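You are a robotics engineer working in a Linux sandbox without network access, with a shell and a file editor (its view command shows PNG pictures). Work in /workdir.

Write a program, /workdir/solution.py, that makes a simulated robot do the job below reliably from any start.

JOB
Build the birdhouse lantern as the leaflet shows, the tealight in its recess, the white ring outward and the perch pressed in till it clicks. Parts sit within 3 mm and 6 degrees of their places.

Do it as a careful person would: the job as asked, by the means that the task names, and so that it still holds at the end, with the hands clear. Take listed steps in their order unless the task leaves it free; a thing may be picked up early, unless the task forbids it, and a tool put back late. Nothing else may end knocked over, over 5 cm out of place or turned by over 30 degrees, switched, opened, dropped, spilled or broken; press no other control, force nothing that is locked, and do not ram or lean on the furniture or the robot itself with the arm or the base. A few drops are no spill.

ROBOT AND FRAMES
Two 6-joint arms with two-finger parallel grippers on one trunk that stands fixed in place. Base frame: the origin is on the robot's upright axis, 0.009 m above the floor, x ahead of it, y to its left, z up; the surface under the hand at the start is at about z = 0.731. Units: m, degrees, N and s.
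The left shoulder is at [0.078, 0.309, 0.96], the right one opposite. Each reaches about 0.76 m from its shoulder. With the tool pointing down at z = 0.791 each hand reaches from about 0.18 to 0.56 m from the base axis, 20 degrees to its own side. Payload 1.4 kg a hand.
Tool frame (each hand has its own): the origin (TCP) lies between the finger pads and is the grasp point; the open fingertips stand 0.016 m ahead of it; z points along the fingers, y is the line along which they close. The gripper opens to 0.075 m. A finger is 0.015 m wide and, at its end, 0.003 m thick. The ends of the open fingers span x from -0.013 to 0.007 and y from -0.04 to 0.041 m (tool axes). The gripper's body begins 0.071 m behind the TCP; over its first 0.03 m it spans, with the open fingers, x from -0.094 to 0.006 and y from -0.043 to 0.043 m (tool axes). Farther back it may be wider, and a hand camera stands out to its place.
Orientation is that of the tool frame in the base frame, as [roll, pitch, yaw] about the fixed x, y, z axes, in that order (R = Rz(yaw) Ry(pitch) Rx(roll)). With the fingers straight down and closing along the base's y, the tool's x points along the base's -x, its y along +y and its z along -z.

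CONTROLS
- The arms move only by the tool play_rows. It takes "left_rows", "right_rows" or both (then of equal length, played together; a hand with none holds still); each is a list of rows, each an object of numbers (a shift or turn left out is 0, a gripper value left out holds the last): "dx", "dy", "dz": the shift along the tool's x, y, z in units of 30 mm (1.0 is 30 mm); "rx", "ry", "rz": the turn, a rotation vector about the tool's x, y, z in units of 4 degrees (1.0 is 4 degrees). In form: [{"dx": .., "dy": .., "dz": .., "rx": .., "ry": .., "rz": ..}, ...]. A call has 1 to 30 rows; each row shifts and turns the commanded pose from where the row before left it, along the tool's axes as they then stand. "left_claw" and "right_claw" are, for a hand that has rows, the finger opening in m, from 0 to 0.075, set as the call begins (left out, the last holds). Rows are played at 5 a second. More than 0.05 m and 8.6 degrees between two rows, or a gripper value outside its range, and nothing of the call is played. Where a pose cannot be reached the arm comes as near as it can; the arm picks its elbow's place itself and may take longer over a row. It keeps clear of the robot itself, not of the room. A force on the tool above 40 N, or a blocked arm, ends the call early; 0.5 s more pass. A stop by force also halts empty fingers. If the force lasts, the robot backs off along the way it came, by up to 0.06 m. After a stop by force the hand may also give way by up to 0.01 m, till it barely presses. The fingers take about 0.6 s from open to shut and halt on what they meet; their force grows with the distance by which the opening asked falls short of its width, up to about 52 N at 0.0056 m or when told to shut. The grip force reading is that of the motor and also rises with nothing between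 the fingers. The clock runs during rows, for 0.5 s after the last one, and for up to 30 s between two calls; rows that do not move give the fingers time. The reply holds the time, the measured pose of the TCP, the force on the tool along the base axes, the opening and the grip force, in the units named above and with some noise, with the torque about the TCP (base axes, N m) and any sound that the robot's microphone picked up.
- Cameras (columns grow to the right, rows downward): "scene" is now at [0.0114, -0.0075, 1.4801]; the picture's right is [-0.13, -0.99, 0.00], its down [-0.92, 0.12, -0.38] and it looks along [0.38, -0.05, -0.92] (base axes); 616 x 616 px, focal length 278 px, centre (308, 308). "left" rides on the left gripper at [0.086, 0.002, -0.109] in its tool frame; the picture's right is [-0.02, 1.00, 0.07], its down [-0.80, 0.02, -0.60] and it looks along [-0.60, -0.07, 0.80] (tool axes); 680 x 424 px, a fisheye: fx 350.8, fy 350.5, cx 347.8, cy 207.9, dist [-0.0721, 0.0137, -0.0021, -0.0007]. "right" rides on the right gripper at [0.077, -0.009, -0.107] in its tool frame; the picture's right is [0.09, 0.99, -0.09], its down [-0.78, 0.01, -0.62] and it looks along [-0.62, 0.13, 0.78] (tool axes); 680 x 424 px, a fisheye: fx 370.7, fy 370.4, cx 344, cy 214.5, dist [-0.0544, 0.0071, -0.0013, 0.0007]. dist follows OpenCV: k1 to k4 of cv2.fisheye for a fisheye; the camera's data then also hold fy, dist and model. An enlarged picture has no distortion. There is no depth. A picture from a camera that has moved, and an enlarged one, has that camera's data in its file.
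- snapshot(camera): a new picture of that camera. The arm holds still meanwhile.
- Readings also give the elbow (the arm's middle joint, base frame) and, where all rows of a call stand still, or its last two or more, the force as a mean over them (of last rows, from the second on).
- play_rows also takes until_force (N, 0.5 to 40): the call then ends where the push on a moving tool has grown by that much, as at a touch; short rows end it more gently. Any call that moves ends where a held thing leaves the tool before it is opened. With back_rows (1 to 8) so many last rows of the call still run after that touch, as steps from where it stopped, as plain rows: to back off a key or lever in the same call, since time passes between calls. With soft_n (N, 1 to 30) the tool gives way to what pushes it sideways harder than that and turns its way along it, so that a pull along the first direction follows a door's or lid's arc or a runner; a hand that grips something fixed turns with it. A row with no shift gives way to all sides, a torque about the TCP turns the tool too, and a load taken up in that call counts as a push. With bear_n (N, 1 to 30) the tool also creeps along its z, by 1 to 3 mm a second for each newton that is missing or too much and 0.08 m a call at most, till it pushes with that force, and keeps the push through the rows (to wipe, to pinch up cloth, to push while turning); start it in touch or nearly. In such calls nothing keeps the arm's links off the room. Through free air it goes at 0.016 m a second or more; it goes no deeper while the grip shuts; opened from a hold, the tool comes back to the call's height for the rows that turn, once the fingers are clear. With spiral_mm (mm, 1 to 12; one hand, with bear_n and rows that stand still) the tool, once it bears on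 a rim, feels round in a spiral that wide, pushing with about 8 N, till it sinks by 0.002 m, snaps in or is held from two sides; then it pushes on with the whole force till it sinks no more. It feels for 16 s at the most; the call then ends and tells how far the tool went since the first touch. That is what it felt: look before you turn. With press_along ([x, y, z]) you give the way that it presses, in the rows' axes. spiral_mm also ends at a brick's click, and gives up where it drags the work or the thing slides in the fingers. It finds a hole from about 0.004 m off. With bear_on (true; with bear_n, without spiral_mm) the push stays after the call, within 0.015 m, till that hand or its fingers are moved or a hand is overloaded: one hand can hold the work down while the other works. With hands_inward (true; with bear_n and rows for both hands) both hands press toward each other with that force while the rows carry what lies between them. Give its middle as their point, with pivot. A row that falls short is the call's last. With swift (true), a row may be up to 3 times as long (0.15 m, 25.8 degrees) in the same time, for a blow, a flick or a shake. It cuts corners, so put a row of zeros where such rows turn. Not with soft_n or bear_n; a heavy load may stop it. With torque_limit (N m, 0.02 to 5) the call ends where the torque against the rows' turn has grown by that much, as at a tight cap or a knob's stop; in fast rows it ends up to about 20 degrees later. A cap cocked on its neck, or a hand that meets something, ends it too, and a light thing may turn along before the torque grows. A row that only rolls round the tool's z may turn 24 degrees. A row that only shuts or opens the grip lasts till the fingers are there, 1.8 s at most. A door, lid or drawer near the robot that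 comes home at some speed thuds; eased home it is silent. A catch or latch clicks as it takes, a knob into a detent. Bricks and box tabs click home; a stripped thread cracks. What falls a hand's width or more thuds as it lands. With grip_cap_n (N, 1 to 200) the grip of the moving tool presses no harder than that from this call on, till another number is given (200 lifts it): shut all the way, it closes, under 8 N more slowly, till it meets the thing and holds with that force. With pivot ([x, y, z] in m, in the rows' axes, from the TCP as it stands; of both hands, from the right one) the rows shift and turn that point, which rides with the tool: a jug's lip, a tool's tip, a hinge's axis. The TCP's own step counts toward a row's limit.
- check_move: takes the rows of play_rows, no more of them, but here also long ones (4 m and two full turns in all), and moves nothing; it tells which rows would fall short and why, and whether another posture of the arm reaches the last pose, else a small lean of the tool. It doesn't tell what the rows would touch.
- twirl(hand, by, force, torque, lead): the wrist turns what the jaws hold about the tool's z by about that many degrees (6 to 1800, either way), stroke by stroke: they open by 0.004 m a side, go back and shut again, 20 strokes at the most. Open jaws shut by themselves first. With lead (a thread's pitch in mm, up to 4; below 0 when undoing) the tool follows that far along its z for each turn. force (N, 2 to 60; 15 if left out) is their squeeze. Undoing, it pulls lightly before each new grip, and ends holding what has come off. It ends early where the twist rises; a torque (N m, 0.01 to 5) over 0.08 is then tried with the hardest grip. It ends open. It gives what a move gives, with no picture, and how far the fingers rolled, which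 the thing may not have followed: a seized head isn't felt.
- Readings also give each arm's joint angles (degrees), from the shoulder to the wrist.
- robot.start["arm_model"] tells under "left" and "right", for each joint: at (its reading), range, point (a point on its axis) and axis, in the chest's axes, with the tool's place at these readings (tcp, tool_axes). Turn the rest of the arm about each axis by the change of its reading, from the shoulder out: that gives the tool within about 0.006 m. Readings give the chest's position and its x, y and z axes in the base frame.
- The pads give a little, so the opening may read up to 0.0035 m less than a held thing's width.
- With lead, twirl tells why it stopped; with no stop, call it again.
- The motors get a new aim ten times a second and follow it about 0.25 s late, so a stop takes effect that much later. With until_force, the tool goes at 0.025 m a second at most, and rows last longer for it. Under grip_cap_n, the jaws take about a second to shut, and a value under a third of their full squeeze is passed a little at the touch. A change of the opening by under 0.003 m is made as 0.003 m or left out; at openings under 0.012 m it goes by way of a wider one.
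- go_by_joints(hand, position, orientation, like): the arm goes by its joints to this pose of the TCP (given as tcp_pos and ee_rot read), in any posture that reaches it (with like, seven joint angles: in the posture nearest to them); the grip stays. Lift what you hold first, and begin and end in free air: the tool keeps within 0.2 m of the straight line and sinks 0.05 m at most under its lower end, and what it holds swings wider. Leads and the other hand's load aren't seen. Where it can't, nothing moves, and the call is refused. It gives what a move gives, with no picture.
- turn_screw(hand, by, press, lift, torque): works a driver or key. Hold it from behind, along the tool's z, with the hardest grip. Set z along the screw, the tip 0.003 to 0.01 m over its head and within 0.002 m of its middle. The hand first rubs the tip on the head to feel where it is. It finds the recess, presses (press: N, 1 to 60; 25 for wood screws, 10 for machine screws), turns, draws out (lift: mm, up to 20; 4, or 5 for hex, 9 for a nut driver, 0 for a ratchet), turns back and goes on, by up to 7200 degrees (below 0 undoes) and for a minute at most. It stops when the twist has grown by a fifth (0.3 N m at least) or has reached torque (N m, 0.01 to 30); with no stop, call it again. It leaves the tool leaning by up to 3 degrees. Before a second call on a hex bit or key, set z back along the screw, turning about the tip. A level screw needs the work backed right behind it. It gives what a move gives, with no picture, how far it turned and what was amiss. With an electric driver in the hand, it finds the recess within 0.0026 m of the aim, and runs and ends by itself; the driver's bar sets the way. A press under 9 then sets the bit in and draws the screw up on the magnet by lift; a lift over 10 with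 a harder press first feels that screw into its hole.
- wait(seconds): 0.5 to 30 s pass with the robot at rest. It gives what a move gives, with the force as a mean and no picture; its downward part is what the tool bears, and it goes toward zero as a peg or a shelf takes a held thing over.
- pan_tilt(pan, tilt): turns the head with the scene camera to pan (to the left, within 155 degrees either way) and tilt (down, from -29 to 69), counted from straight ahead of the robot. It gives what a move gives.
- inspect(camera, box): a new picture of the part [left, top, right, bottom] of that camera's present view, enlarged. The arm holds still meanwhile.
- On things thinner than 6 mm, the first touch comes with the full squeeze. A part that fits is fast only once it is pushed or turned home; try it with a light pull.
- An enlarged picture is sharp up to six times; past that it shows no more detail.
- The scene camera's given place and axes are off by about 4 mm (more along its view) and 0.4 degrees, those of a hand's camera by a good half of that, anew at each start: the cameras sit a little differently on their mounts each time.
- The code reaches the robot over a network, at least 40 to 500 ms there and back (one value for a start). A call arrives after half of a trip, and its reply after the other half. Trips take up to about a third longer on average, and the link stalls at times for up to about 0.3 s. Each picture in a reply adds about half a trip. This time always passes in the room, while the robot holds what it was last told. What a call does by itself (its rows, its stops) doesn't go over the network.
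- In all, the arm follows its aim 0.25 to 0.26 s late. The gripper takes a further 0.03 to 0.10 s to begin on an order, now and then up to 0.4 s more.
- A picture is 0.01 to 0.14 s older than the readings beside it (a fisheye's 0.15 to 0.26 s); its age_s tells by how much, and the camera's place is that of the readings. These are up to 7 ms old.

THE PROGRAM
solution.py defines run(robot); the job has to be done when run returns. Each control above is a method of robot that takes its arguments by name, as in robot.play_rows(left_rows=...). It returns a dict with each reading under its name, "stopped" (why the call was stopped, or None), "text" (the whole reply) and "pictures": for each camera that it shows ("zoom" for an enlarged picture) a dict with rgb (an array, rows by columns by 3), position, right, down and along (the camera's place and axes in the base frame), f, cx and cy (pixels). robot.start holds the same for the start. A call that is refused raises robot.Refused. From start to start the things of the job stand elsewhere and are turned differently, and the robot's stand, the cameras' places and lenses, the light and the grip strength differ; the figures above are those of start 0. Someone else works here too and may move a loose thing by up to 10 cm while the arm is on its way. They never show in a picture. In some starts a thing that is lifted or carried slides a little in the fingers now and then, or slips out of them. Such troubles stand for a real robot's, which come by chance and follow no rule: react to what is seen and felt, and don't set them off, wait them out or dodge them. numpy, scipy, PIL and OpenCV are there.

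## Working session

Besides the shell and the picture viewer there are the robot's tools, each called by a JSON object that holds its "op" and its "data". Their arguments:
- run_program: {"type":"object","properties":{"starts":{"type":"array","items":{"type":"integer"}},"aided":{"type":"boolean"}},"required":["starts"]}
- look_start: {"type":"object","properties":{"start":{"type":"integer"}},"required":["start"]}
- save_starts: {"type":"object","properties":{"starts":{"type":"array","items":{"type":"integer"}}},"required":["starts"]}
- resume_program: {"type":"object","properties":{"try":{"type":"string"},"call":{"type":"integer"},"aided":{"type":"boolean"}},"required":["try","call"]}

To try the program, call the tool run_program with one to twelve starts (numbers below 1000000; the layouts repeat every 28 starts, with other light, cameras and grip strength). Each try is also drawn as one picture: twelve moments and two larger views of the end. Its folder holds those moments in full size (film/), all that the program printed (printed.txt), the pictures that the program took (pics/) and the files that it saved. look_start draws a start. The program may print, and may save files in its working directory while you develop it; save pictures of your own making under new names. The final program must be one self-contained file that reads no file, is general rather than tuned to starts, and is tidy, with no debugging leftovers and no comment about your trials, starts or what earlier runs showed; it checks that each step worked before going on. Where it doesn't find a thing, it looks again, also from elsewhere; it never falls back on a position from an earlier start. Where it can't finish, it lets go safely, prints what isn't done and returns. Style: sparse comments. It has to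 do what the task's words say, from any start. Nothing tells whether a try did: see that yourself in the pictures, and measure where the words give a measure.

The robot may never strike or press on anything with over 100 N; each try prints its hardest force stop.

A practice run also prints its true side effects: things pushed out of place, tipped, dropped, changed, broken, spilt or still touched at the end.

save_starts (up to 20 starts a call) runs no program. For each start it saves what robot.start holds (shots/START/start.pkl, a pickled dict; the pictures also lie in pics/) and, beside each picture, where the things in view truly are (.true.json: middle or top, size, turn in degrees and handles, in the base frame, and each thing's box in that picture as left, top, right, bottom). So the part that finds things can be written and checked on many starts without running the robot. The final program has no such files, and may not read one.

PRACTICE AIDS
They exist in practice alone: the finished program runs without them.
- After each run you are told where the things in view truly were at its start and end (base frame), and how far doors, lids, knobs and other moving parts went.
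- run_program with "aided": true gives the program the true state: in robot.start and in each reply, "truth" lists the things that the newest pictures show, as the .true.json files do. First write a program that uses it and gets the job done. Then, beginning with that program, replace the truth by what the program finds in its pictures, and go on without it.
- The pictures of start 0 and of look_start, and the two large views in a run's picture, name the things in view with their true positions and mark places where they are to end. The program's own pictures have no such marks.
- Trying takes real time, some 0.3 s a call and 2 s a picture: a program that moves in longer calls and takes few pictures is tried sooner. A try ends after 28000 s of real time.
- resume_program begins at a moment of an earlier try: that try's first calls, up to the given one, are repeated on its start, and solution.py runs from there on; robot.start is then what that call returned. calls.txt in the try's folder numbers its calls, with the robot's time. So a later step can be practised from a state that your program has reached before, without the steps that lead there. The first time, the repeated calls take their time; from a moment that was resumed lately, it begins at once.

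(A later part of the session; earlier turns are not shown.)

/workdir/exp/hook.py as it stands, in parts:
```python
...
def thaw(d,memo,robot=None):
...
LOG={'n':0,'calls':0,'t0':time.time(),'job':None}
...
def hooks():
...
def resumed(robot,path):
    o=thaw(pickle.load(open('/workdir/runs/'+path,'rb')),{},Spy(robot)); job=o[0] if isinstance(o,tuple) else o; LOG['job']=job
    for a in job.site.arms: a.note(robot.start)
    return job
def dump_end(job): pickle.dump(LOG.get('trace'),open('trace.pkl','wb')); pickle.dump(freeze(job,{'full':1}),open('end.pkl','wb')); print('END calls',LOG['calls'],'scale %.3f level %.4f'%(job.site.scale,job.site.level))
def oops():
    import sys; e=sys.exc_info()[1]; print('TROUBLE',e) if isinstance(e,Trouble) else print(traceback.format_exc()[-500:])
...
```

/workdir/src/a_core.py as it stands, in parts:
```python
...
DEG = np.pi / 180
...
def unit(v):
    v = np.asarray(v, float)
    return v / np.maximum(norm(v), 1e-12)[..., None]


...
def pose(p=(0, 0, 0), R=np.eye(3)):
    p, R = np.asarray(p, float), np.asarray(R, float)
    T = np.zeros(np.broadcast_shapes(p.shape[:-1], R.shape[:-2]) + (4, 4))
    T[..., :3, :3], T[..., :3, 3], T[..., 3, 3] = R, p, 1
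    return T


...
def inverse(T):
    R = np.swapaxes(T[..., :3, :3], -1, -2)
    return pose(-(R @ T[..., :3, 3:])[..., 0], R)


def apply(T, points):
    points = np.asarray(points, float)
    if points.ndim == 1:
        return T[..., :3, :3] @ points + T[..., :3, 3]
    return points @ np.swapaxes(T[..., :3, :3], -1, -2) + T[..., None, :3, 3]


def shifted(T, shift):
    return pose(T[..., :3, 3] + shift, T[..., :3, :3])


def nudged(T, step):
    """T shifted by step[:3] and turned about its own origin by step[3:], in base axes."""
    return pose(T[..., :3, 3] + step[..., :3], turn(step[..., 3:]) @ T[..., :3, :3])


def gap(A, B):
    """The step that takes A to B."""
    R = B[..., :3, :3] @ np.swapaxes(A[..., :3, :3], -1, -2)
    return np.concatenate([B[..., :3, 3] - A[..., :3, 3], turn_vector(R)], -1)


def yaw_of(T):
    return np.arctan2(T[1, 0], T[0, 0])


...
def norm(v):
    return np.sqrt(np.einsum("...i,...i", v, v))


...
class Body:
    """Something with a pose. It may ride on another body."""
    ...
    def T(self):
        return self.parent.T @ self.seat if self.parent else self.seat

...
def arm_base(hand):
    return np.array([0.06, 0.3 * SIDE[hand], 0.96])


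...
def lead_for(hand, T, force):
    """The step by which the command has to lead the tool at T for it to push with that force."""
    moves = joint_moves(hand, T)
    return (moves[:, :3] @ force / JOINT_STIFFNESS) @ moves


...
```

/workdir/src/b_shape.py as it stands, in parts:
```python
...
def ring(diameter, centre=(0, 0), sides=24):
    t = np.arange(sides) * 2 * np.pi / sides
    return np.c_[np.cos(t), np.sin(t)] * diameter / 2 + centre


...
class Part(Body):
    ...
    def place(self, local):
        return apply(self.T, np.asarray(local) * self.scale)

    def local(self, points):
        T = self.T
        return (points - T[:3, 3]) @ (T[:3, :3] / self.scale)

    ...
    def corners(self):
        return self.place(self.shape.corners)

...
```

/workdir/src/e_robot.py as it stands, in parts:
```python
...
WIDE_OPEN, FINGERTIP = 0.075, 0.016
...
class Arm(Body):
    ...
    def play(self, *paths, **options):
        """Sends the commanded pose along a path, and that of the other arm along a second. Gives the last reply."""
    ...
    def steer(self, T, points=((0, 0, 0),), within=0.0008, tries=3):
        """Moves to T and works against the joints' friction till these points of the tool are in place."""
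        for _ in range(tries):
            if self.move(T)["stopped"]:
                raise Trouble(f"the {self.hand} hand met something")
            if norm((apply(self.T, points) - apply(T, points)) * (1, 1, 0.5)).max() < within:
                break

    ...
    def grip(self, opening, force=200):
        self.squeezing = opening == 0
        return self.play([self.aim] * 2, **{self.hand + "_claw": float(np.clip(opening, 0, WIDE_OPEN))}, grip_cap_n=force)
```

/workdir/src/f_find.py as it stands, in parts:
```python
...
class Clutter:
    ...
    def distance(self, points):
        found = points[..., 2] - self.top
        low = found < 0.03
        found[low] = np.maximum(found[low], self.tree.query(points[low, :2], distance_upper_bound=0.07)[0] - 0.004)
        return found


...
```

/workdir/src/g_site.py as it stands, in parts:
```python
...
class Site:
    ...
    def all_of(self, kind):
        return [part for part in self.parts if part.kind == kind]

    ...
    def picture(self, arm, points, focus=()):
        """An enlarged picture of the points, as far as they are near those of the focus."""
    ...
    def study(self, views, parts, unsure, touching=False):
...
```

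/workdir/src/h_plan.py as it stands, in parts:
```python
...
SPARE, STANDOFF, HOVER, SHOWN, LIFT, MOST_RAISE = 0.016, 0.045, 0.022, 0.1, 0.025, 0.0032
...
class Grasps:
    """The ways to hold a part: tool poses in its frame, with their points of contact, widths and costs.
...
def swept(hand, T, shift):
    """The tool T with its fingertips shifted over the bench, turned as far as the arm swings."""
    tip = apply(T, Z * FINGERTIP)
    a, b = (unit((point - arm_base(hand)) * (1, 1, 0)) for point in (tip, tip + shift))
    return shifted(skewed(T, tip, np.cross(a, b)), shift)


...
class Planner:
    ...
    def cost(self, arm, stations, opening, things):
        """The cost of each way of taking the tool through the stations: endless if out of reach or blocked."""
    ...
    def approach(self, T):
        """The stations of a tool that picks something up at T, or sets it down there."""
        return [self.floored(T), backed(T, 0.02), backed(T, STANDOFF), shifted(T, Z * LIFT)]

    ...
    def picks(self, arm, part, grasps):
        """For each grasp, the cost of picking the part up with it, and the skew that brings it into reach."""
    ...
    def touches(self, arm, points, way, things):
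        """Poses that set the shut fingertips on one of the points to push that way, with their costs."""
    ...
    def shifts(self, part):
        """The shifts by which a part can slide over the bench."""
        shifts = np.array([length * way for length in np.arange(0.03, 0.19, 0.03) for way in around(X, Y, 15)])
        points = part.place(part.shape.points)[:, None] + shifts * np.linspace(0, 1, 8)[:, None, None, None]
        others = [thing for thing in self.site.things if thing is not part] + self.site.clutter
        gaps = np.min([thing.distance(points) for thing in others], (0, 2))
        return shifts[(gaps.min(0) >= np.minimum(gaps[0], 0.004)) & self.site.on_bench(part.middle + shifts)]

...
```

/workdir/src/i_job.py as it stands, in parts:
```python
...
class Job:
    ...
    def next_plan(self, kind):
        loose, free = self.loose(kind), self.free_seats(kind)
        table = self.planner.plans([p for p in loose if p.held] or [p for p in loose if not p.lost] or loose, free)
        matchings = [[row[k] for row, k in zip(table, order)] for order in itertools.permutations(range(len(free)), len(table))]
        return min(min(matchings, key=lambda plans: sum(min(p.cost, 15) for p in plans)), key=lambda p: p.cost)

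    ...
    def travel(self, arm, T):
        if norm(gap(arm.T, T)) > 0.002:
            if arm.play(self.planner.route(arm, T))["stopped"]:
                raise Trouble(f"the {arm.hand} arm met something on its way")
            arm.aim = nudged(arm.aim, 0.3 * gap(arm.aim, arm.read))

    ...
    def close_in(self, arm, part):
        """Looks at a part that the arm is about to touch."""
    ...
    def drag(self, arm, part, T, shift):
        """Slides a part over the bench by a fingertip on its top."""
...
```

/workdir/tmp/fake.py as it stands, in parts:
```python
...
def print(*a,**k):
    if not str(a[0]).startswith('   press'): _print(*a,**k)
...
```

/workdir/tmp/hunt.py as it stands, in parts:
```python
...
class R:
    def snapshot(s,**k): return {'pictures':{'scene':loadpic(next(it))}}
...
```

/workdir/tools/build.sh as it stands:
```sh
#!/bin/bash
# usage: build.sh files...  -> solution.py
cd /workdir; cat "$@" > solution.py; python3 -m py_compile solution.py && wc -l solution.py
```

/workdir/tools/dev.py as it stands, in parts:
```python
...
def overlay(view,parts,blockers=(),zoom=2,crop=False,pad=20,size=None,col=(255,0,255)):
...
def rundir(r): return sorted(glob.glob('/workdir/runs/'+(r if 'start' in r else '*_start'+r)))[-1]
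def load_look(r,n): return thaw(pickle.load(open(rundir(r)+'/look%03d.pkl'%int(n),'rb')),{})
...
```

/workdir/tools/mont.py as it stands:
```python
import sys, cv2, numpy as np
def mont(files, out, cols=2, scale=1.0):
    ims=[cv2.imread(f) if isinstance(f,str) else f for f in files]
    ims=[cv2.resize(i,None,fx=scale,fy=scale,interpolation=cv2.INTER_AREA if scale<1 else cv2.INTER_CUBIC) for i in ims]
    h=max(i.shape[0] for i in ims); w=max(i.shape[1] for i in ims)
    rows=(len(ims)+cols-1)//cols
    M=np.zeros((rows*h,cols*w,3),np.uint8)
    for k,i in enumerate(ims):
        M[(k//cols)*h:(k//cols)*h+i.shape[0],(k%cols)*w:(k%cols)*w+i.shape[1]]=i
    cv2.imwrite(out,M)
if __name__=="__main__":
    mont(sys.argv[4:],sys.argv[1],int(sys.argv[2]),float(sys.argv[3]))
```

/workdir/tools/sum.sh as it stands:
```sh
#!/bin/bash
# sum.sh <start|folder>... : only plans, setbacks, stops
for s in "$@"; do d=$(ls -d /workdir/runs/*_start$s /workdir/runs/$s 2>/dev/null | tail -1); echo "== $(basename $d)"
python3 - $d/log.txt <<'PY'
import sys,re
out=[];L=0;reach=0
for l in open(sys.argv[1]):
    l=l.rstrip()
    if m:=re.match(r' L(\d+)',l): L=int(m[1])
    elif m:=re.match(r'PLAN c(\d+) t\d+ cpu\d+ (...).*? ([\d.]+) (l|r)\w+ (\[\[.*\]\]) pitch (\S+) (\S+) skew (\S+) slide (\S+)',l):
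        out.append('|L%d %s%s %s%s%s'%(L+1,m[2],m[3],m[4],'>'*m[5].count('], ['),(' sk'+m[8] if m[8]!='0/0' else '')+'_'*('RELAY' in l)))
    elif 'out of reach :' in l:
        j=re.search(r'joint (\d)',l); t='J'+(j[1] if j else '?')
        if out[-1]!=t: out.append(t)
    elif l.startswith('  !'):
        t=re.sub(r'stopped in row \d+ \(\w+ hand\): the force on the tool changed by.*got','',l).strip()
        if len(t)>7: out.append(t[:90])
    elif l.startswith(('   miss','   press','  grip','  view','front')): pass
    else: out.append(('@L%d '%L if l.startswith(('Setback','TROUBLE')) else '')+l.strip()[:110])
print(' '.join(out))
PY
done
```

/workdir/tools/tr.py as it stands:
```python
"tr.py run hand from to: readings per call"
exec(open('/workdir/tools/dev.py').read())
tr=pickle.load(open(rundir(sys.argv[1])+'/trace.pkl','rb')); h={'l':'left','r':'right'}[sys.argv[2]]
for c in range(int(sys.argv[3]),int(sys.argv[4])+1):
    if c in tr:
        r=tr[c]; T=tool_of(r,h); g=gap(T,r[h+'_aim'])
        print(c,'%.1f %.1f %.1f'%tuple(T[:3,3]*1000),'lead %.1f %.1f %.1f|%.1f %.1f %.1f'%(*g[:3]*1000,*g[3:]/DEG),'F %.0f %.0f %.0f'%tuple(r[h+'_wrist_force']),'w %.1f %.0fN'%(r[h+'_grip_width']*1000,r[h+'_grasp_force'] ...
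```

{"op": "run_program", "data": {"starts": [11,17,25,26,4,5]}}

```text
start 11: the program ran to its end; ended at 1165 s after 605 calls; force stops 0; side effects: none; picture: runs/042_start11/film.png
truly, at the start (base frame, m): birdhouse floor middle [0.522, -0.152, 0.74], turned -120.0 degrees; corner post middle [0.567, 0.176, 0.781], turned 163.0 degrees; corner post middle [0.627, 0.154, 0.781], turned 76.0 degrees; corner post middle [0.547, 0.122, 0.781], turned -22.0 degrees; corner post middle [0.607, 0.1, 0.781], turned 160.0 degrees; entrance wall middle [0.581, -0.353, 0.797], turned -120.0 degrees; low wall middle [0.527, -0.322, 0.776], turned 60.0 degrees; low wall middle [0.474, -0.416, 0.776], turned 60.0 degrees; gable wall middle [0.527, -0.447, 0.797], turned -120.0 degrees; roof middle [0.395, 0.042, 0.768], turned -89.0 degrees; wooden bird middle [0.687, -0.15, 0.756], turned -157.0 degrees; battery tealight middle [0.729, 0.08, 0.75], turned 162.0 degrees; perch middle [0.326, -0.185, 0.739], turned -88.0 degrees; napkin holder middle [0.308, -0.6, 0.745], turned -102.0 degrees; warp roller middle [0.437, 0.339, 0.749], turned -3.0 degrees; bead cup middle [0.44, 0.466, 0.743], turned -124.0 degrees
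truly, at the end (base frame, m): birdhouse floor middle [0.519, -0.166, 0.74], turned -102.0 degrees; corner post middle [0.47, -0.204, 0.781], turned 168.0 degrees; corner post middle [0.49, -0.11, 0.781], turned 78.0 degrees; corner post middle [0.549, -0.221, 0.781], turned -102.0 degrees; corner post middle [0.569, -0.127, 0.781], turned -12.0 degrees; entrance wall middle [0.58, -0.353, 0.797], turned -120.0 degrees; low wall middle [0.53, -0.119, 0.786], turned -11.0 degrees; low wall middle [0.392, -0.303, 0.734], turned 178.0 degrees; gable wall middle [0.527, -0.447, 0.797], turned -120.0 degrees; roof middle [0.389, 0.038, 0.769], turned -94.0 degrees; wooden bird middle [0.687, -0.15, 0.756], turned -157.0 degrees; battery tealight middle [0.52, -0.165, 0.761], turned -40.0 degrees; perch middle [0.326, -0.185, 0.739], turned -88.0 degrees; napkin holder middle [0.308, -0.6, 0.745], turned -102.0 degrees

start 17: the program ran to its end; ended at 424 s after 244 calls; force stops 0; side effects: none; picture: runs/042_start17/film.png
truly, at the start (base frame, m): birdhouse floor middle [0.374, -0.148, 0.741], turned -178.0 degrees; corner post middle [0.329, 0.142, 0.783], turned 68.0 degrees; corner post middle [0.39, 0.118, 0.783], turned -107.0 degrees; corner post middle [0.307, 0.087, 0.783], turned 165.0 degrees; corner post middle [0.368, 0.062, 0.783], turned 61.0 degrees; entrance wall middle [0.464, -0.442, 0.8], turned -110.0 degrees; low wall middle [0.442, -0.315, 0.778], turned 70.0 degrees; low wall middle [0.404, -0.42, 0.778], turned 70.0 degrees; gable wall middle [0.502, -0.337, 0.8], turned -110.0 degrees; roof middle [0.54, 0.065, 0.771], turned -68.0 degrees; wooden bird middle [0.215, -0.395, 0.757], turned 22.0 degrees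; battery tealight middle [0.695, 0.127, 0.752], turned 35.0 degrees; perch middle [0.329, -0.332, 0.74], turned -71.0 degrees; warp roller middle [0.38, 0.323, 0.748], turned -5.0 degrees; bead cup middle [0.414, 0.498, 0.744], turned -105.0 degrees; warp roller middle [0.459, 0.307, 0.748], turned 4.0 degrees
truly, at the end (base frame, m): birdhouse floor middle [0.375, -0.149, 0.741], turned -179.0 degrees; corner post middle [0.324, -0.108, 0.783], turned 91.0 degrees; corner post middle [0.426, -0.19, 0.783], turned -88.0 degrees; corner post middle [0.421, -0.025, 0.743], turned -133.0 degrees; corner post middle [0.326, -0.192, 0.783], turned -179.0 degrees; entrance wall middle [0.464, -0.442, 0.8], turned -110.0 degrees; low wall middle [0.442, -0.315, 0.778], turned 70.0 degrees; low wall middle [0.404, -0.42, 0.778], turned 70.0 degrees; gable wall middle [0.502, -0.337, 0.8], turned -110.0 degrees; roof middle [0.54, 0.065, 0.771], turned -68.0 degrees; wooden bird middle [0.215, -0.395, 0.757], turned 22.0 degrees; battery tealight middle [0.374, -0.149, 0.763], turned -3.0 degrees; perch middle [0.329, -0.332, 0.74], turned -71.0 degrees; napkin holder middle [0.228, -0.613, 0.747], turned -99.0 degrees; bead cup middle [0.414, 0.498, 0.744], turned -105.0 degrees

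start 25: the program ran to its end; ended at 1010 s after 707 calls; force stops 0; side effects: none; picture: runs/042_start25/film.png
truly, at the start (base frame, m): birdhouse floor middle [0.501, -0.07, 0.744], turned -130.0 degrees; corner post middle [0.53, 0.083, 0.79], turned 111.0 degrees; corner post middle [0.498, 0.147, 0.79], turned 123.0 degrees; corner post middle [0.588, 0.113, 0.79], turned -153.0 degrees; corner post middle [0.556, 0.177, 0.79], turned 118.0 degrees; entrance wall middle [0.485, -0.259, 0.808], turned -119.0 degrees; low wall middle [0.425, -0.226, 0.784], turned -118.0 degrees; low wall middle [0.366, -0.331, 0.784], turned 61.0 degrees; gable wall middle [0.427, -0.365, 0.808], turned -119.0 degrees; roof middle [0.709, 0.014, 0.776], turned 69.0 degrees; wooden bird middle [0.444, 0.037, 0.761], turned 52.0 degrees; battery tealight middle [0.524, -0.415, 0.755], turned 178.0 degrees; perch middle [0.306, -0.012, 0.743], turned -121.0 degrees; wall rack middle [0.428, -0.296, 0.745], turned -119.0 degrees; bead handle middle [0.344, -0.468, 0.752], turned -3.0 degrees; post rack middle [0.591, 0.155, 0.744], turned 27.0 degrees
truly, at the end (base frame, m): birdhouse floor middle [0.499, -0.071, 0.744], turned -131.0 degrees; corner post middle [0.43, -0.082, 0.79], turned 137.0 degrees; corner post middle [0.5, 0.0, 0.79], turned 51.0 degrees; corner post middle [0.499, -0.141, 0.79], turned -129.0 degrees; corner post middle [0.569, -0.059, 0.79], turned -41.0 degrees; entrance wall middle [0.534, -0.1, 0.819], turned 49.0 degrees; low wall middle [0.463, -0.112, 0.796], turned 140.0 degrees; low wall middle [0.535, -0.029, 0.796], turned 139.0 degrees; gable wall middle [0.466, -0.041, 0.819], turned -131.0 degrees;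 roof middle [0.5, -0.071, 0.87], turned 49.0 degrees; wooden bird middle [0.427, 0.086, 0.742], turned -169.0 degrees; battery tealight middle [0.499, -0.07, 0.767], turned 57.0 degrees; perch middle [0.549, -0.113, 0.796], turned 48.0 degrees; bead handle middle [0.236, -0.532, 0.752], turned -30.0 degrees; napkin holder middle [0.127, -0.396, 0.748], turned -132.0 degrees; bead handle middle [0.344, -0.468, 0.752], turned -3.0 degrees

start 26: the program ran to its end; ended at 134 s after 37 calls; force stops 0; side effects: none; picture: runs/042_start26/film.png
truly, at the start (base frame, m): birdhouse floor middle [0.341, -0.016, 0.755], turned 88.0 degrees; corner post middle [0.496, 0.281, 0.796], turned 109.0 degrees; corner post middle [0.557, 0.302, 0.796], turned -161.0 degrees; corner post middle [0.515, 0.225, 0.796], turned -166.0 degrees; corner post middle [0.577, 0.246, 0.796], turned -161.0 degrees; entrance wall middle [0.575, -0.2, 0.813], turned -100.0 degrees; low wall middle [0.513, -0.189, 0.791], turned 80.0 degrees; low wall middle [0.494, -0.298, 0.791], turned 80.0 degrees; gable wall middle [0.556, -0.309, 0.813], turned -100.0 degrees; roof middle [0.387, 0.192, 0.784], turned -83.0 degrees; wooden bird middle [0.526, 0.024, 0.771], turned 6.0 degrees; battery tealight middle [0.779, 0.181, 0.765], turned 104.0 degrees; perch middle [0.484, -0.019, 0.754], turned -125.0 degrees; wall rack middle [0.537, -0.249, 0.756], turned -100.0 degrees; post rack middle [0.552, 0.217, 0.755], turned -71.0 degrees; warp roller middle [0.365, 0.462, 0.763], turned -20.0 degrees
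truly, at the end (base frame, m): birdhouse floor middle [0.341, -0.016, 0.755], turned 88.0 degrees; corner post middle [0.496, 0.281, 0.796], turned 109.0 degrees; corner post middle [0.557, 0.302, 0.796], turned -161.0 degrees; corner post middle [0.515, 0.225, 0.796], turned -166.0 degrees; corner post middle [0.577, 0.246, 0.796], turned -161.0 degrees; entrance wall middle [0.575, -0.2, 0.813], turned -100.0 degrees; low wall middle [0.513, -0.189, 0.791], turned 80.0 degrees; low wall middle [0.494, -0.298, 0.791], turned 80.0 degrees; gable wall middle [0.556, -0.309, 0.813], turned -100.0 degrees; roof middle [0.387, 0.192, 0.784], turned -83.0 degrees; wooden bird middle [0.526, 0.024, 0.771], turned 6.0 degrees; battery tealight middle [0.779, 0.181, 0.765], turned 104.0 degrees; perch middle [0.484, -0.019, 0.754], turned -125.0 degrees; napkin holder middle [0.352, -0.495, 0.76], turned -96.0 degrees; warp roller middle [0.365, 0.462, 0.763], turned -20.0 degrees; bead cup middle [0.378, 0.621, 0.758], turned -51.0 degrees

start 4: the program ran to its end; ended at 541 s after 323 calls; force stops 1, the hardest at 40 N; side effects: none; picture: runs/042_start4/film.png
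truly, at the start (base frame, m): birdhouse floor middle [0.352, -0.044, 0.748], turned -166.0 degrees; corner post middle [0.455, 0.263, 0.787], turned 85.0 degrees; corner post middle [0.517, 0.258, 0.787], turned -87.0 degrees; corner post middle [0.451, 0.207, 0.787], turned 1.0 degrees; corner post middle [0.513, 0.202, 0.787], turned 172.0 degrees; entrance wall middle [0.553, -0.152, 0.803], turned -77.0 degrees; low wall middle [0.494, -0.165, 0.783], turned 103.0 degrees; low wall middle [0.517, -0.268, 0.783], turned 103.0 degrees; gable wall middle [0.576, -0.255, 0.803], turned -77.0 degrees; roof middle [0.299, 0.188, 0.776], turned -109.0 degrees; wooden bird middle [0.503, -0.007, 0.763], turned -128.0 degrees; battery tealight middle [0.284, -0.22, 0.758], turned 136.0 degrees; perch middle [0.429, -0.234, 0.747], turned -69.0 degrees; napkin holder middle [0.451, -0.505, 0.754], turned -84.0 degrees; post rack middle [0.48, 0.185, 0.748], turned -95.0 degrees; warp roller middle [0.28, 0.373, 0.756], turned 14.0 degrees
truly, at the end (base frame, m): birdhouse floor middle [0.352, -0.044, 0.748], turned -166.0 degrees; corner post middle [0.406, 0.153, 0.758], turned -142.0 degrees; corner post middle [0.297, -0.018, 0.787], turned 104.0 degrees; corner post middle [0.407, -0.071, 0.787], turned -76.0 degrees; corner post middle [0.316, -0.094, 0.787], turned -165.0 degrees; entrance wall middle [0.553, -0.152, 0.803], turned -77.0 degrees; low wall middle [0.494, -0.165, 0.783], turned 103.0 degrees; low wall middle [0.517, -0.268, 0.783], turned 103.0 degrees; gable wall middle [0.576, -0.255, 0.803], turned -77.0 degrees; roof middle [0.299, 0.188, 0.776], turned -109.0 degrees; wooden bird middle [0.503, -0.007, 0.763], turned -128.0 degrees;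 battery tealight middle [0.353, -0.044, 0.768], turned 157.0 degrees; perch middle [0.429, -0.234, 0.747], turned -69.0 degrees; bead cup middle [0.144, 0.518, 0.751], turned -29.0 degrees; thumb nut middle [0.147, 0.642, 0.748], turned -130.0 degrees; warp roller middle [0.191, 0.381, 0.756], turned 25.0 degrees

start 5: the program ran to its end; ended at 131 s after 65 calls; force stops 0; side effects: none; picture: runs/042_start5/film.png
truly, at the start (base frame, m): birdhouse floor middle [0.367, -0.013, 0.754], turned 86.0 degrees; corner post middle [0.547, 0.338, 0.797], turned -96.0 degrees; corner post middle [0.615, 0.338, 0.797], turned -85.0 degrees; corner post middle [0.547, 0.277, 0.797], turned 90.0 degrees; corner post middle [0.615, 0.277, 0.797], turned -180.0 degrees; entrance wall middle [0.59, -0.033, 0.814], turned -86.0 degrees; low wall middle [0.524, -0.037, 0.792], turned 94.0 degrees; low wall middle [0.532, -0.152, 0.792], turned 94.0 degrees; gable wall middle [0.597, -0.147, 0.814], turned -86.0 degrees; roof middle [0.396, 0.235, 0.784], turned 116.0 degrees; wooden bird middle [0.475, -0.254, 0.77], turned 73.0 degrees; battery tealight middle [0.497, 0.065, 0.764], turned 15.0 degrees; perch middle [0.42, -0.177, 0.753], turned -74.0 degrees; warp roller middle [0.388, 0.407, 0.761], turned -27.0 degrees; post rack middle [0.581, 0.256, 0.754], turned -90.0 degrees; napkin holder middle [0.457, -0.493, 0.759], turned -75.0 degrees
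truly, at the end (base frame, m): birdhouse floor middle [0.367, -0.013, 0.754], turned 86.0 degrees; corner post middle [0.547, 0.338, 0.797], turned -96.0 degrees; corner post middle [0.615, 0.338, 0.797], turned -85.0 degrees; corner post middle [0.547, 0.277, 0.797], turned 90.0 degrees; corner post middle [0.615, 0.277, 0.797], turned -180.0 degrees; entrance wall middle [0.59, -0.033, 0.814], turned -86.0 degrees; low wall middle [0.524, -0.037, 0.792], turned 94.0 degrees; low wall middle [0.532, -0.152, 0.792], turned 94.0 degrees; gable wall middle [0.597, -0.147, 0.814], turned -86.0 degrees; roof middle [0.396, 0.235, 0.784], turned 116.0 degrees; wooden bird middle [0.475, -0.254, 0.77], turned 73.0 degrees; battery tealight middle [0.405, 0.041, 0.781], turned -91.0 degrees; perch middle [0.42, -0.177, 0.753], turned -74.0 degrees; warp roller middle [0.301, 0.48, 0.761], turned 0.0 degrees; bead cup middle [0.274, 0.628, 0.756], turned -36.0 degrees; warp roller middle [0.388, 0.407, 0.761], turned -27.0 degrees
```

```bash
cd /workdir && tools/sum.sh 11 17 25 26 4 5; grep -H HUNT runs/042*/log.txt | sed 's#runs/042_start##; s#/log.txt##' | cut -c1-260
```

```text
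== 042_start11
DRAG c17 tealight left [ -90. -156.] HUNT c44 tealight / 12 74 None [704.  76. 751.] lean 0  11s dragged [-2.5 -5.5 -5.5 | 0.0 0.0 -0.8] DRAG c44 tealight left [-127. -127.] HUNT c69 tealight / 12 15 76 None [704.  69. 750.] lean 0  10s dragged [-0.2 -7.5 -1.0 | 0.0 -0.0 0.1] DRAG c69 tealight left [-22.  39.] dragged [-29.1 32.6 -0.1 | 0.0 -0.0 1.2] DRAG c95 tealight left [-15.  26.] dragged [-21.9 22.2 0.1 | 0.0 -0.0 1.4] |L9 tea4.9 l_ |L14 tea0.1 r SHOVE c185 post rack pos l 2.0 (-18 -31 -9) shoved (-22 -32 -14) |L24 pos0.2 r |L32 pos0.1 l |L43 pos2.0 r |L53 pos8.8 l>> |L71 low0.1 r DROP c479 low wall [ 500. -331.  884.] !c481 heard: thud @L73 Setback: the low wall slipped out of the fingers HUNT c491 low wall / 19 95 None [ 390. -299.  723.] lean 90  1s |L74 low1.1 r @L87 Setback: there is no way to take the low wall to its place @L87 Setback: there is no way to take the low wall to its place @L87 Setback: there is no way to take the low wall to its place @L87 TROUBLE there is no way to take the low wall to its place UNDONE ['low wall', 'entrance wall', 'gable wall', 'perch', 'roof', 'bird'] END calls 605 scale 0.957 level 0.7209
== 042_start17
|L1 tea5.7 l |L10 pos0.0 r DROP c78 post [331. -31. 818.] @L12 Setback: the post slipped out of the fingers HUNT c93 post / 19 52 8 / 0 78 None [381. 651. 743.] lean 90  56s |L13 pos0.0 r |L21 pos0.0 l |L29 pos0.1 r |L37 pos4.2 l> @L37 Setback: the post is not where it was HUNT c220 post / 19 0 53 8 / 0 75 None [377. 654. 740.] lean 90  43s |L38 pos4.2 l> @L38 Setback: the post is not where it was HUNT c237 post / 20 0 0 52 8 / 0 75 None [377. 654. 740.] lean 90  50s |L39 pos5.8 l> @L39 Setback: the post is not where it was @L39 TROUBLE the post is not where it was UNDONE ['post', 'low wall', 'entrance wall', 'gable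 wall', 'perch', 'roof', 'bird'] END calls 244 scale 0.992 level 0.7302
== 042_start25
|L1 tea0.2 r |L9 pos0.1 l |L21 pos0.1 l |L29 pos0.2 l |L37 pos7.8 l>> |L59 low0.2 r |L67 low5.3 r> |L78 ent7.7 r>> DROP c454 entrance wall [ 505.  -88. 1114.] !c455 heard: thud @L80 Setback: the entrance wall slipped out of the fingers HUNT c466 entrance wall / 13 42 40 39 89 None [493. -66. 801.] lean 45 askew 74s |L81 ent5.2 l> |L92 gab0.1 r |L100 per2.8 r !c617 heard: snap |L111 roo4.0 l |L119 bir7.0 l> DROP c674 bird [395.  32. 883.] !c675 heard: thud @L121 Setback: the bird slipped out of the fingers HUNT c686 bird / 9 78 None [427.  85. 739.] lean 90  2s @L121 Setback: there is no way to take the bird to its place @L121 Setback: there is no way to take the bird to its place @L121 Setback: there is no way to take the bird to its place @L121 TROUBLE there is no way to take the bird to its place UNDONE ['bird'] END calls 707 scale 1.075 level 0.7323
== 042_start26
@L0 Setback: there is no way to take the tealight to its place @L0 Setback: there is no way to take the tealight to its place @L0 Setback: there is no way to take the tealight to its place @L0 TROUBLE there is no way to take the tealight to its place UNDONE ['tealight', 'post', 'low wall', 'entrance wall', 'gable wall', 'perch', 'roof', 'bird'] END calls 37 scale 0.991 level 0.7400
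== 042_start4
|L1 tea0.1 r |L9 pos0.0 l DROP c64 post [448. 101. 917.] !c65 heard: thud @L11 Setback: the post slipped out of the fingers HUNT c79 post / 31 52 55 20 54 0 / 49 61 None [265. 788. 743.] lean 90  65s |L12 pos0.0 l |L20 pos0.0 l |L36 pos0.0 l |L46 pos5.0 l> @L45 Setback: the post faces another way |L46 pos5.0 l> !c289 stops so far: 1, the hardest at 40 N stopped in row 1 (left hand): the force on the  @L48 Setback: the fingers missed the post !c290 stops so far: 1, the hardest at 40 N !c291 stops so far: 1, the hardest at 40 N HUNT c298 post / 26 0 62 None [346.  20. 751.] lean 84 askew 42s |L49 pos4.0 l> !c299 stops so far: 1, the hardest at 40 N !c300 stops so far: 1, the hardest at 40 N !c301 stops so far: 1, the hardest at 40 N @L48 Setback: the post faces another way @L48 Setback: there is no way to take the post to its place !c304 stops so far: 1, the hardest at 40 N !c305 stops so far: 1, the hardest at 40 N @L48 Setback: there is no way to take the post to its place !c313 stops so far: 1, the hardest at 40 N !c314 stops so far: 1, the hardest at 40 N @L48 Setback: there is no way to take the post to its place @L48 TROUBLE there is no way to take the post to its place !c322 stops so far: 1, the hardest at 40 N !c323 stops so far: 1, the hardest at 40 N UNDONE ['post', 'low wall', 'entrance wall', 'gable wall', 'perch', 'roof', 'bird'] END calls 323 scale 0.941 level 0.7256
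== 042_start5
|L1 tea0.2 l DROP c32 tealight [398.  34. 817.] @L3 Setback: the tealight slipped out of the fingers HUNT c44 tealight / 5 87 None [401.  42. 761.] lean 178 askew 22s @L3 Setback: there is no way to take the tealight to its place @L3 Setback: there is no way to take the tealight to its place @L3 Setback: there is no way to take the tealight to its place @L3 TROUBLE there is no way to take the tealight to its place UNDONE ['tealight', 'post', 'low wall', 'entrance wall', 'gable wall', 'perch', 'roof', 'bird'] END calls 65 scale 1.016 level 0.7445
11:HUNT c44 tealight / 12 74 None [704.  76. 751.] lean 0  11s
11:HUNT c69 tealight / 12 15 76 None [704.  69. 750.] lean 0  10s
11:HUNT c491 low wall / 19 95 None [ 390. -299.  723.] lean 90  1s
17:HUNT c93 post / 19 52 8 / 0 78 None [381. 651. 743.] lean 90  56s
17:HUNT c220 post / 19 0 53 8 / 0 75 None [377. 654. 740.] lean 90  43s
17:HUNT c237 post / 20 0 0 52 8 / 0 75 None [377. 654. 740.] lean 90  50s
25:HUNT c466 entrance wall / 13 42 40 39 89 None [493. -66. 801.] lean 45 askew 74s
25:HUNT c686 bird / 9 78 None [427.  85. 739.] lean 90  2s
4:HUNT c79 post / 31 52 55 20 54 0 / 49 61 None [265. 788. 743.] lean 90  65s
4:HUNT c298 post / 26 0 62 None [346.  20. 751.] lean 84 askew 42s
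5:HUNT c44 tealight / 5 87 None [401.  42. 761.] lean 178 askew 22s
```

```bash
cd /workdir && python3 tools/tr.py 042_start11 l 18 36; python3 tools/tr.py 042_start11 l 76 87; sed -n 1,12p runs/042_start11/log.txt | cut -c1-160; tools/sum.sh 038_start26 | cut -c1-500
```

```text
18 89.6 523.4 1038.7 lead 0.9 -0.2 -0.5|-0.0 -0.1 0.2 F -1 1 1 w 75.1 0N
19 89.5 523.4 1038.7 lead 1.0 -0.2 -0.5|-0.0 -0.1 0.1 F 0 1 0 w 0.0 36N
20 713.1 165.0 827.0 lead -622.6 358.2 211.2|9.5 35.2 27.0 F -8 1 1 w 0.0 36N
21 711.3 92.6 800.4 lead 2.5 72.1 24.2|3.2 1.4 2.9 F 0 1 1 w 0.0 36N
24 721.8 85.6 777.9 lead -11.7 6.3 20.5|-2.1 0.9 -0.4 F 3 -1 0 w 0.0 37N
25 718.7 87.8 772.6 lead 0.6 -1.3 3.8|-0.2 -0.7 0.0 F 6 -2 -2 w 0.0 36N
26 720.7 88.1 779.7 lead -2.7 -0.0 -2.9|0.3 0.3 0.2 F 5 -1 -1 w 0.0 36N
29 724.2 85.0 779.6 lead -4.3 2.5 3.0|0.3 0.1 0.1 F -0 0 1 w 0.0 37N
30 720.9 86.4 768.8 lead 0.4 -1.6 6.9|-0.4 -0.6 0.0 F -1 1 -0 w 0.0 37N
31 719.9 85.0 769.7 lead -0.7 0.2 -0.8|0.2 0.1 -0.4 F 10 -3 -3 w 0.0 36N
32 719.2 85.7 764.2 lead 1.2 -1.5 8.7|-0.3 -0.4 -0.1 F 4 -1 6 w 0.0 36N
33 621.4 -59.1 750.2 lead 82.5 148.8 -3.9|-0.7 1.1 13.8 F 1 1 3 w 0.0 37N
34 622.0 -60.1 769.0 lead -7.9 -3.3 -22.7|-0.3 1.0 -1.2 F -2 1 -1 w 0.0 36N
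35 622.1 -60.2 769.2 lead -0.7 1.1 3.0|0.3 -0.0 0.1 F -1 1 -1 w 0.0 36N
36 215.8 570.1 1041.7 lead 405.6 -629.2 -269.5|-17.0 -27.4 -37.4 F 1 3 2 w 0.0 36N
76 714.0 59.6 778.1 lead -2.4 -2.0 15.8|-0.2 0.5 -0.5 F -7 3 2 w 0.0 36N
77 714.8 58.8 778.1 lead -1.1 1.6 -4.3|0.5 0.1 0.2 F -6 2 2 w 0.0 36N
78 715.0 57.9 778.0 lead -2.4 1.6 -4.6|0.6 0.7 -0.0 F 9 -4 -1 w 0.0 36N
80 714.9 56.3 775.8 lead -4.2 3.1 -2.9|0.6 1.0 -0.5 F -3 2 3 w 0.0 37N
81 716.1 56.4 774.4 lead -7.7 2.4 -7.8|1.4 2.3 -0.1 F 4 -0 4 w 0.0 36N
82 714.5 56.4 774.2 lead -8.2 3.4 -11.7|1.0 1.7 -0.1 F -5 3 4 w 0.0 36N
83 715.5 58.0 768.1 lead -12.6 2.7 -8.3|1.4 2.8 -0.6 F -5 2 12 w 0.0 36N
84 695.6 88.4 768.1 lead -9.4 -21.7 -37.0|5.6 9.0 -2.8 F 4 -4 7 w 0.0 36N
85 695.6 89.4 790.0 lead -31.8 15.9 -58.9|5.2 9.0 -0.4 F -4 2 0 w 0.0 36N
86 695.7 89.4 790.3 lead -0.1 -1.0 -0.2|-0.2 -0.1 -0.1 F -2 -0 -2 w 0.0 36N
87 94.7 520.7 1037.6 lead 600.9 -432.3 -247.5|-20.5 -45.0 -7.7 F 1 1 3 w 0.0 36N
DRAG c17 tealight left [ -90. -156.]
  grip c19 0.0 mm 36.4 N
 L1 c23 sl tea75 l[-5.9 5.2 0.5 | -2.7 0.7 0.5] r[-2.6 6.8 0.3 | 0.0 -0.0 0.3] tea[5.4 0.9 -4.9 | 0.0 -0.0 0.5]
 L2 c28 sl tea74 l[-0.3 1.8 -1.1 | -0.4 0.0 0.2] tea[1.2 0.0 -0.6 | 0.0 0.0 -0.8]
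HUNT c44 tealight / 12 74 None [704.  76. 751.] lean 0  11s
dragged [-2.5 -5.5 -5.5 | 0.0 0.0 -0.8]
DRAG c44 tealight left [-127. -127.]
  grip c46 0.0 mm 36.5 N
 L3 c49 l tea76 l[-2.0 -0.1 -1.2 | 0.3 0.0 0.5] tea[4.5 -0.2 -0.8 | -0.0 0.0 0.1]
 L4 c53 l tea75 tea[1.7 1.0 -0.2 | -0.0 -0.0 -0.0]
HUNT c69 tealight / 12 15 76 None [704.  69. 750.] lean 0  10s
dragged [-0.2 -7.5 -1.0 | 0.0 -0.0 0.1]
== 038_start26
@L0 Setback: the tealight is out of reach @L0 Setback: the tealight is out of reach @L0 Setback: the tealight is out of reach @L0 Setback: the tealight is out of reach @L0 Setback: the tealight is out of reach @L0 Setback: the tealight is out of reach @L0 Setback: the tealight is out of reach UNDONE ['tealight', 'post', 'low wall', 'entrance wall', 'gable wall', 'perch', 'roof', 'bird'] END calls 67 scale 0.991 level 0.7400
```

View /workdir/runs/042_start26/pics/004_scene.png

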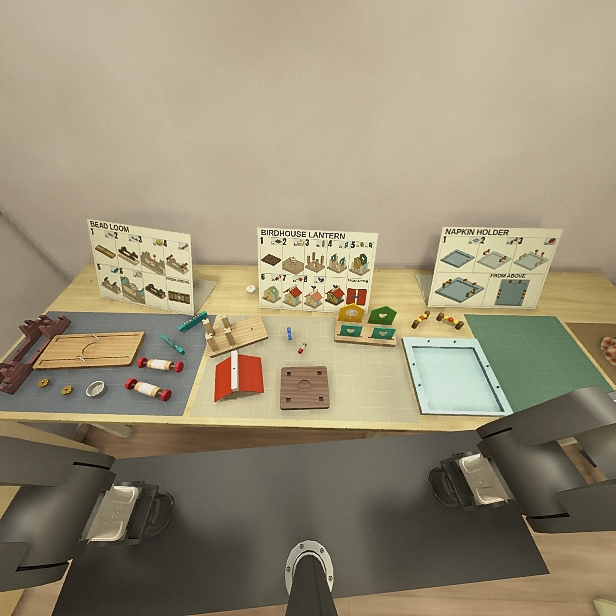

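```bash
cd /workdir && cat > tmp/t26.py <<'E'
exec(open('/workdir/tools/dev.py').read())
job=thaw(pickle.load(open(rundir('042_start26')+'/job017.pkl','rb')),{})[0]; s=job.site; pl=job.planner
(t,)=s.all_of('tealight'); print(t.middle,[ (l.origin,yaw_of(l.T)/DEG,l.corners[:,1].max()) for l in s.leaflets])
g=Grasps(t); a=s.arms[0]; T=t.T@g.T
for name,things in [('none',[]),('leaf',s.leaflets),('parts',s.parts)]:
    for cl in (0,1):
        C=s.clutter; s.clutter=C*cl
        c=pl.cost(a,pl.approach(T),g.openings,things); k=c.argmin(); print(name,cl,c.min(),np.isfinite(c).sum(),np.degrees(np.arccos(-T[k,2,2])))
        c,_=pl.touches(a,t.place(np.c_[ring(22, sides=8), np.full(8, 18.6)] / 1000),-Z,things+[t]); print('   touch',c.min() if len(c) else None)
        s.clutter=C
print(len(pl.shifts(t)),(pl.shifts(t)*1000).round()[:,:2].tolist()[:20])
ims=[]
for r,n in (('042_start11',1),('042_start11',3),('042_start5',1),('042_start5',3),('042_start17',1)):
    job,(views,parts,unsure,*more)=load_look(r,n); s=job.site; s.study(views,parts,unsure,*more)
    for v in views[-1:]: ims+=[overlay(v,[],crop=parts,size=220),overlay(v,parts,crop=True,size=220)]
mont(ims[::2]+ims[1::2],'tmp/x.png',5)
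E
python3 tmp/t26.py
```

```text
[0.7842 0.1768 0.7578] [(array([ 0.617 , -0.7515,  0.74  ]), np.float64(-96.30466003541457), np.float64(-0.5428691976155163)), (array([0.7237, 0.5991, 0.74  ]), np.float64(-108.6992500321357), np.float64(0.8073559861197341)), (array([ 0.6471, -0.0701,  0.74  ]), np.float64(-100.29125258540817), np.float64(0.14246205653792782))]
none 0 inf 0 90.00000559100089
   touch 0.7534017529158311
none 1 inf 0 90.00000559100089
   touch 1.3962386500568817
leaf 0 inf 0 90.00000559100089
   touch 0.7661183343860413
leaf 1 inf 0 90.00000559100089
   touch 1.5365895324494139
parts 0 inf 0 90.00000559100089
   touch 0.8792394809014116
parts 1 inf 0 90.00000559100089
   touch 1.3962386500568817
57 [[30.0, 0.0], [29.0, 8.0], [26.0, 15.0], [21.0, 21.0], [15.0, 26.0], [8.0, 29.0], [0.0, 30.0], [-8.0, 29.0], [-15.0, 26.0], [-21.0, 21.0], [-26.0, 15.0], [-29.0, 8.0], [-30.0, 0.0], [-29.0, -8.0], [-26.0, -15.0], [-21.0, -21.0], [-15.0, -26.0], [-8.0, -29.0], [-0.0, -30.0], [8.0, -29.0]]
```

View /workdir/tmp/x.png

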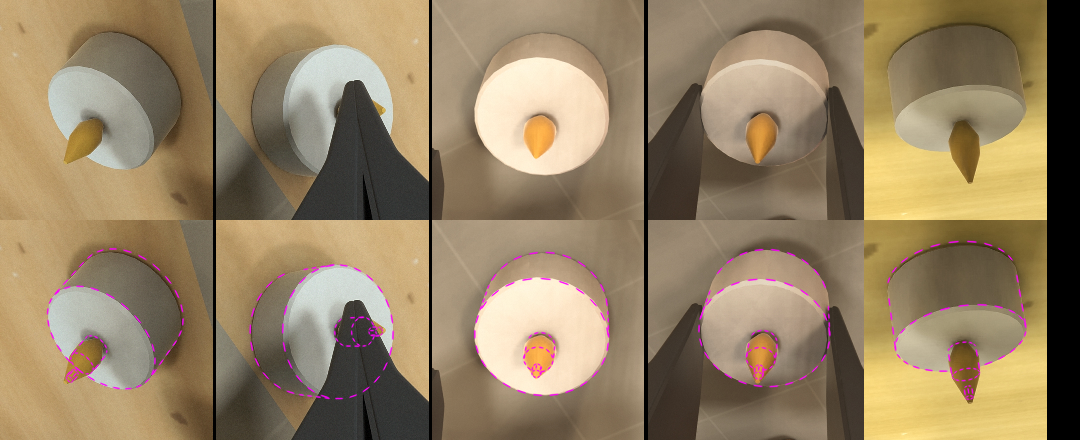

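```bash
cd /workdir && cat > tmp/t26.py <<'E'
exec(open('/workdir/tools/dev.py').read())
job=thaw(pickle.load(open(rundir('042_start26')+'/job017.pkl','rb')),{})[0]; s=job.site; pl=job.planner
(t,)=s.all_of('tealight'); g=Grasps(t); home=t.seat
print('     ',*['%4d'%y for y in range(340,-20,-20)])
for x in range(780,560,-20):
    row=[]
    for y in range(340,-20,-20):
        t.seat=pose([x/1000,y/1000,home[2,3]])
        d=min(o.distance(t.place(t.shape.points)).min() for o in s.things+s.clutter if o is not t)
        c=min(pl.picks(a,t,g)[0].min() for a in s.arms)
        row.append('   #' if d<0 else '   .' if c==np.inf else '%4.1f'%c)
    print('%5d'%x,*row)
t.seat=home
sh=pl.shifts(t); print([(v*1000).round()[:2].tolist() for v in sh if norm(v)>0.04 and v[0]<0])
for v in sh:
    t.seat=shifted(home,v); c=min(pl.picks(a,t,g)[0].min() for a in s.arms)
    if c<np.inf: p=job.next_plan('tealight').cost; t.seat=home; print(v,c,p,pl.drag(t,v)[0],pl.drag(t,v/2)[0])
E
python3 tmp/t26.py
```

```text
       340  320  300  280  260  240  220  200  180  160  140  120  100   80   60   40   20    0
  780    .    .    .    .    .    .    .    .    .    .    .    .    .    .    .    .    .    .
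  760    .    .    .    .    .    .    .    .    .    .    .    .    .    .    .    .    .    .
  740    .    .    .    .    .    .    .    .    .    .    .    .    .    .    .    .    .    .
  720    .    .    .    .    .    .    .    .    .    .    .    .    .    .    .    .    .    .
  700    .    .    .  2.7    .    .  5.3    .  5.2    .    #    #    #    .    #    #    .    .
  680    #    .    .  1.4  2.3  4.1  2.3  1.5  2.1  1.5    #    #    #    #    #    #    #    #
  660    #    #    .  2.0    .    .  6.3  1.5  1.1  1.0  1.1  1.1    #    #    #    #    #    #
  640    #    .  2.0  5.9    .    .    .  3.4  1.0    #    #    #  1.0  1.0  1.1  1.4  2.0  2.7
  620    .  3.8  4.5    .    .    #    #    #    #    #    #    #    .  1.0  1.0  1.0  1.1  1.3
  600    .    .    #    #    #    #    #    #    #    #    #    #    #  0.5  0.6  1.0  1.0  1.0
  580    #    #    #    #    #    #    #    #    #    #    #    #    #  1.9  0.7  0.9  0.7  1.0
[[-30.0, 52.0], [-42.0, 42.0], [-52.0, 30.0], [-58.0, 16.0], [-60.0, 0.0], [-58.0, -16.0], [-52.0, -30.0], [-42.0, -42.0], [-30.0, -52.0], [-16.0, -58.0], [-0.0, -60.0], [-64.0, 64.0], [-78.0, 45.0], [-87.0, 23.0], [-90.0, 0.0], [-64.0, -64.0], [-45.0, -78.0], [-23.0, -87.0], [-0.0, -90.0], [-85.0, 85.0], [-104.0, 60.0], [-116.0, 31.0], [-120.0, 0.0], [-60.0, -104.0], [-31.0, -116.0], [-106.0, 106.0], [-130.0, 75.0], [-145.0, 39.0], [-75.0, -130.0], [-39.0, -145.0], [-156.0, 90.0], [-47.0, -174.0]]
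[-0.09  0.    0.  ] 3.19137857267914 5.145689083075702 inf inf
[-0.1039  0.06    0.    ] 4.4759455253648674 6.289055152899211 inf inf
[-0.1159  0.0311  0.    ] 2.3289615347988497 3.936801771660967 inf inf
[-0.12  0.    0.  ] 1.1857198397391653 2.7786078860152124 inf inf
[-0.1061  0.1061  0.    ] 1.2819444754212381 2.874832521697285 inf inf
```

```bash
cd /workdir && cat > exp/t2.py <<'E'

def truth(job):
    r=job.site.robot.snapshot(camera='scene'); T=r['truth']; T=T['things'] if isinstance(T,dict) and 'things' in T else T
    if isinstance(T,dict): T=list(T.values())[0]; T=T['things'] if isinstance(T,dict) else T
    t=[t for t in T if 'teal' in t['name']][0]; return np.array(t['centre'])
def trial(job,a,t,local,force,shift,opening=0,rows=20):
    b=truth(job); out=unit((t.origin-arm_base(a.hand))*(1,1,0)); side=np.cross(Z,out)
    p=t.origin+(out*local[0]+side*local[1]+Z*local[2])/1000; shift=(out*shift[0]+side*shift[1])/1000
    c,T=job.planner.touches(a,p[None],-Z,job.site.things); T=T[c.argmin()]; touch=Body(inverse(t.T)@T,t)
    a.grip(opening); job.travel(a,shifted(T,Z*HOVER))
    for h in (0.008,0.002): job.close_in(a,t); a.steer(shifted(touch.T,Z*h))
    z0=a.read[2,3]; f0=a.force
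    if force:
        lead=lead_for(a.hand,a.read,-force*Z)-np.r_[Z,0*Z]*0.003; a.play(nudged(a.aim,np.linspace(0.2,1,5)[:,None]*lead))
    z1=a.read[2,3]; f1=a.force; tip=apply(a.read,Z*FINGERTIP); m=truth(job)
    job.site.picture(a,t.corners)
    a.play(swept(a.hand,a.aim,np.linspace(0,1,rows)[:,None]*shift)); tip=apply(a.read,Z*FINGERTIP)-tip; f2=a.force
    job.site.picture(a,t.corners)
    a.play(nudged(a.aim,np.linspace(0.2,1,5)[:,None]*gap(a.aim,shifted(a.read,Z*0.03))))
    e=truth(job); t.seat=shifted(t.seat,e-b); F=np.array([out,side,Z])*1000
    print('T',local,force,'cost %.1f dip %.0f ytilt %.0f'%(c.min(),np.degrees(np.arcsin(-T[2,2])),np.degrees(np.arcsin(T[2,1]))),'sank %.1f'%((z0-z1)*1000),f0.round(),f1.round(),f2.round(),'press',(F@(m-b)).round(),'tip',(F@tip).round(),'moved',(F@(e-m)).round())
def run(robot):
    hooks(); job=resumed(robot,'042_start26/job017.pkl'); LOG['calls']=17; a,b=job.site.arms; (t,)=job.site.all_of('tealight')
    try:
        trial(job,a,t,(-11,0,18.6),5,(-20,0))
        trial(job,a,t,(-11,0,18.6),12,(-20,0))
        trial(job,a,t,(-11,0,18.6),1.5,(-20,0))
        trial(job,a,t,(3,-20,21),0,(0,30))
        trial(job,a,t,(-11,0,18.6),5,(0,-20))
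    except Exception: oops()
    dump_end(job)
E
tools/build.sh src/*.py exp/hook.py exp/t2.py
```

```text
2710 solution.py
```

{"op": "resume_program", "data": {"try": "042_start26", "call": 17, "aided": true}}

```text
start 26: the program ran to its end; ended at 85 s after 39 calls; force stops 2, the hardest at 65 N; side effects: side bench is still touched; picture: runs/043_start26/film.png
truly, at the start (base frame, m): birdhouse floor middle [0.341, -0.016, 0.755], turned 88.0 degrees; corner post middle [0.496, 0.281, 0.796], turned 109.0 degrees; corner post middle [0.557, 0.302, 0.796], turned -161.0 degrees; corner post middle [0.515, 0.225, 0.796], turned -166.0 degrees; corner post middle [0.577, 0.246, 0.796], turned -161.0 degrees; entrance wall middle [0.575, -0.2, 0.813], turned -100.0 degrees; low wall middle [0.513, -0.189, 0.791], turned 80.0 degrees; low wall middle [0.494, -0.298, 0.791], turned 80.0 degrees; gable wall middle [0.556, -0.309, 0.813], turned -100.0 degrees; roof middle [0.387, 0.192, 0.784], turned -83.0 degrees; wooden bird middle [0.526, 0.024, 0.771], turned 6.0 degrees; battery tealight middle [0.779, 0.181, 0.765], turned 104.0 degrees; perch middle [0.484, -0.019, 0.754], turned -125.0 degrees; wall rack middle [0.537, -0.249, 0.756], turned -100.0 degrees; post rack middle [0.552, 0.217, 0.755], turned -71.0 degrees; warp roller middle [0.365, 0.462, 0.763], turned -20.0 degrees
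truly, at the end (base frame, m): birdhouse floor middle [0.341, -0.016, 0.755], turned 88.0 degrees; corner post middle [0.496, 0.281, 0.796], turned 109.0 degrees; corner post middle [0.557, 0.302, 0.796], turned -161.0 degrees; corner post middle [0.515, 0.225, 0.796], turned -166.0 degrees; corner post middle [0.577, 0.246, 0.796], turned -161.0 degrees; entrance wall middle [0.575, -0.2, 0.813], turned -100.0 degrees; low wall middle [0.513, -0.189, 0.791], turned 80.0 degrees; low wall middle [0.494, -0.298, 0.791], turned 80.0 degrees; gable wall middle [0.556, -0.309, 0.813], turned -100.0 degrees; roof middle [0.387, 0.192, 0.784], turned -83.0 degrees; wooden bird middle [0.526, 0.024, 0.771], turned 6.0 degrees; battery tealight middle [0.747, 0.185, 0.766], turned 94.0 degrees; perch middle [0.484, -0.019, 0.754], turned -125.0 degrees; post rack middle [0.552, 0.217, 0.755], turned -71.0 degrees; leaflet middle [0.745, -0.084, 0.882], turned -99.0 degrees; spring comb middle [0.522, 0.43, 0.764], turned -39.0 degrees
```

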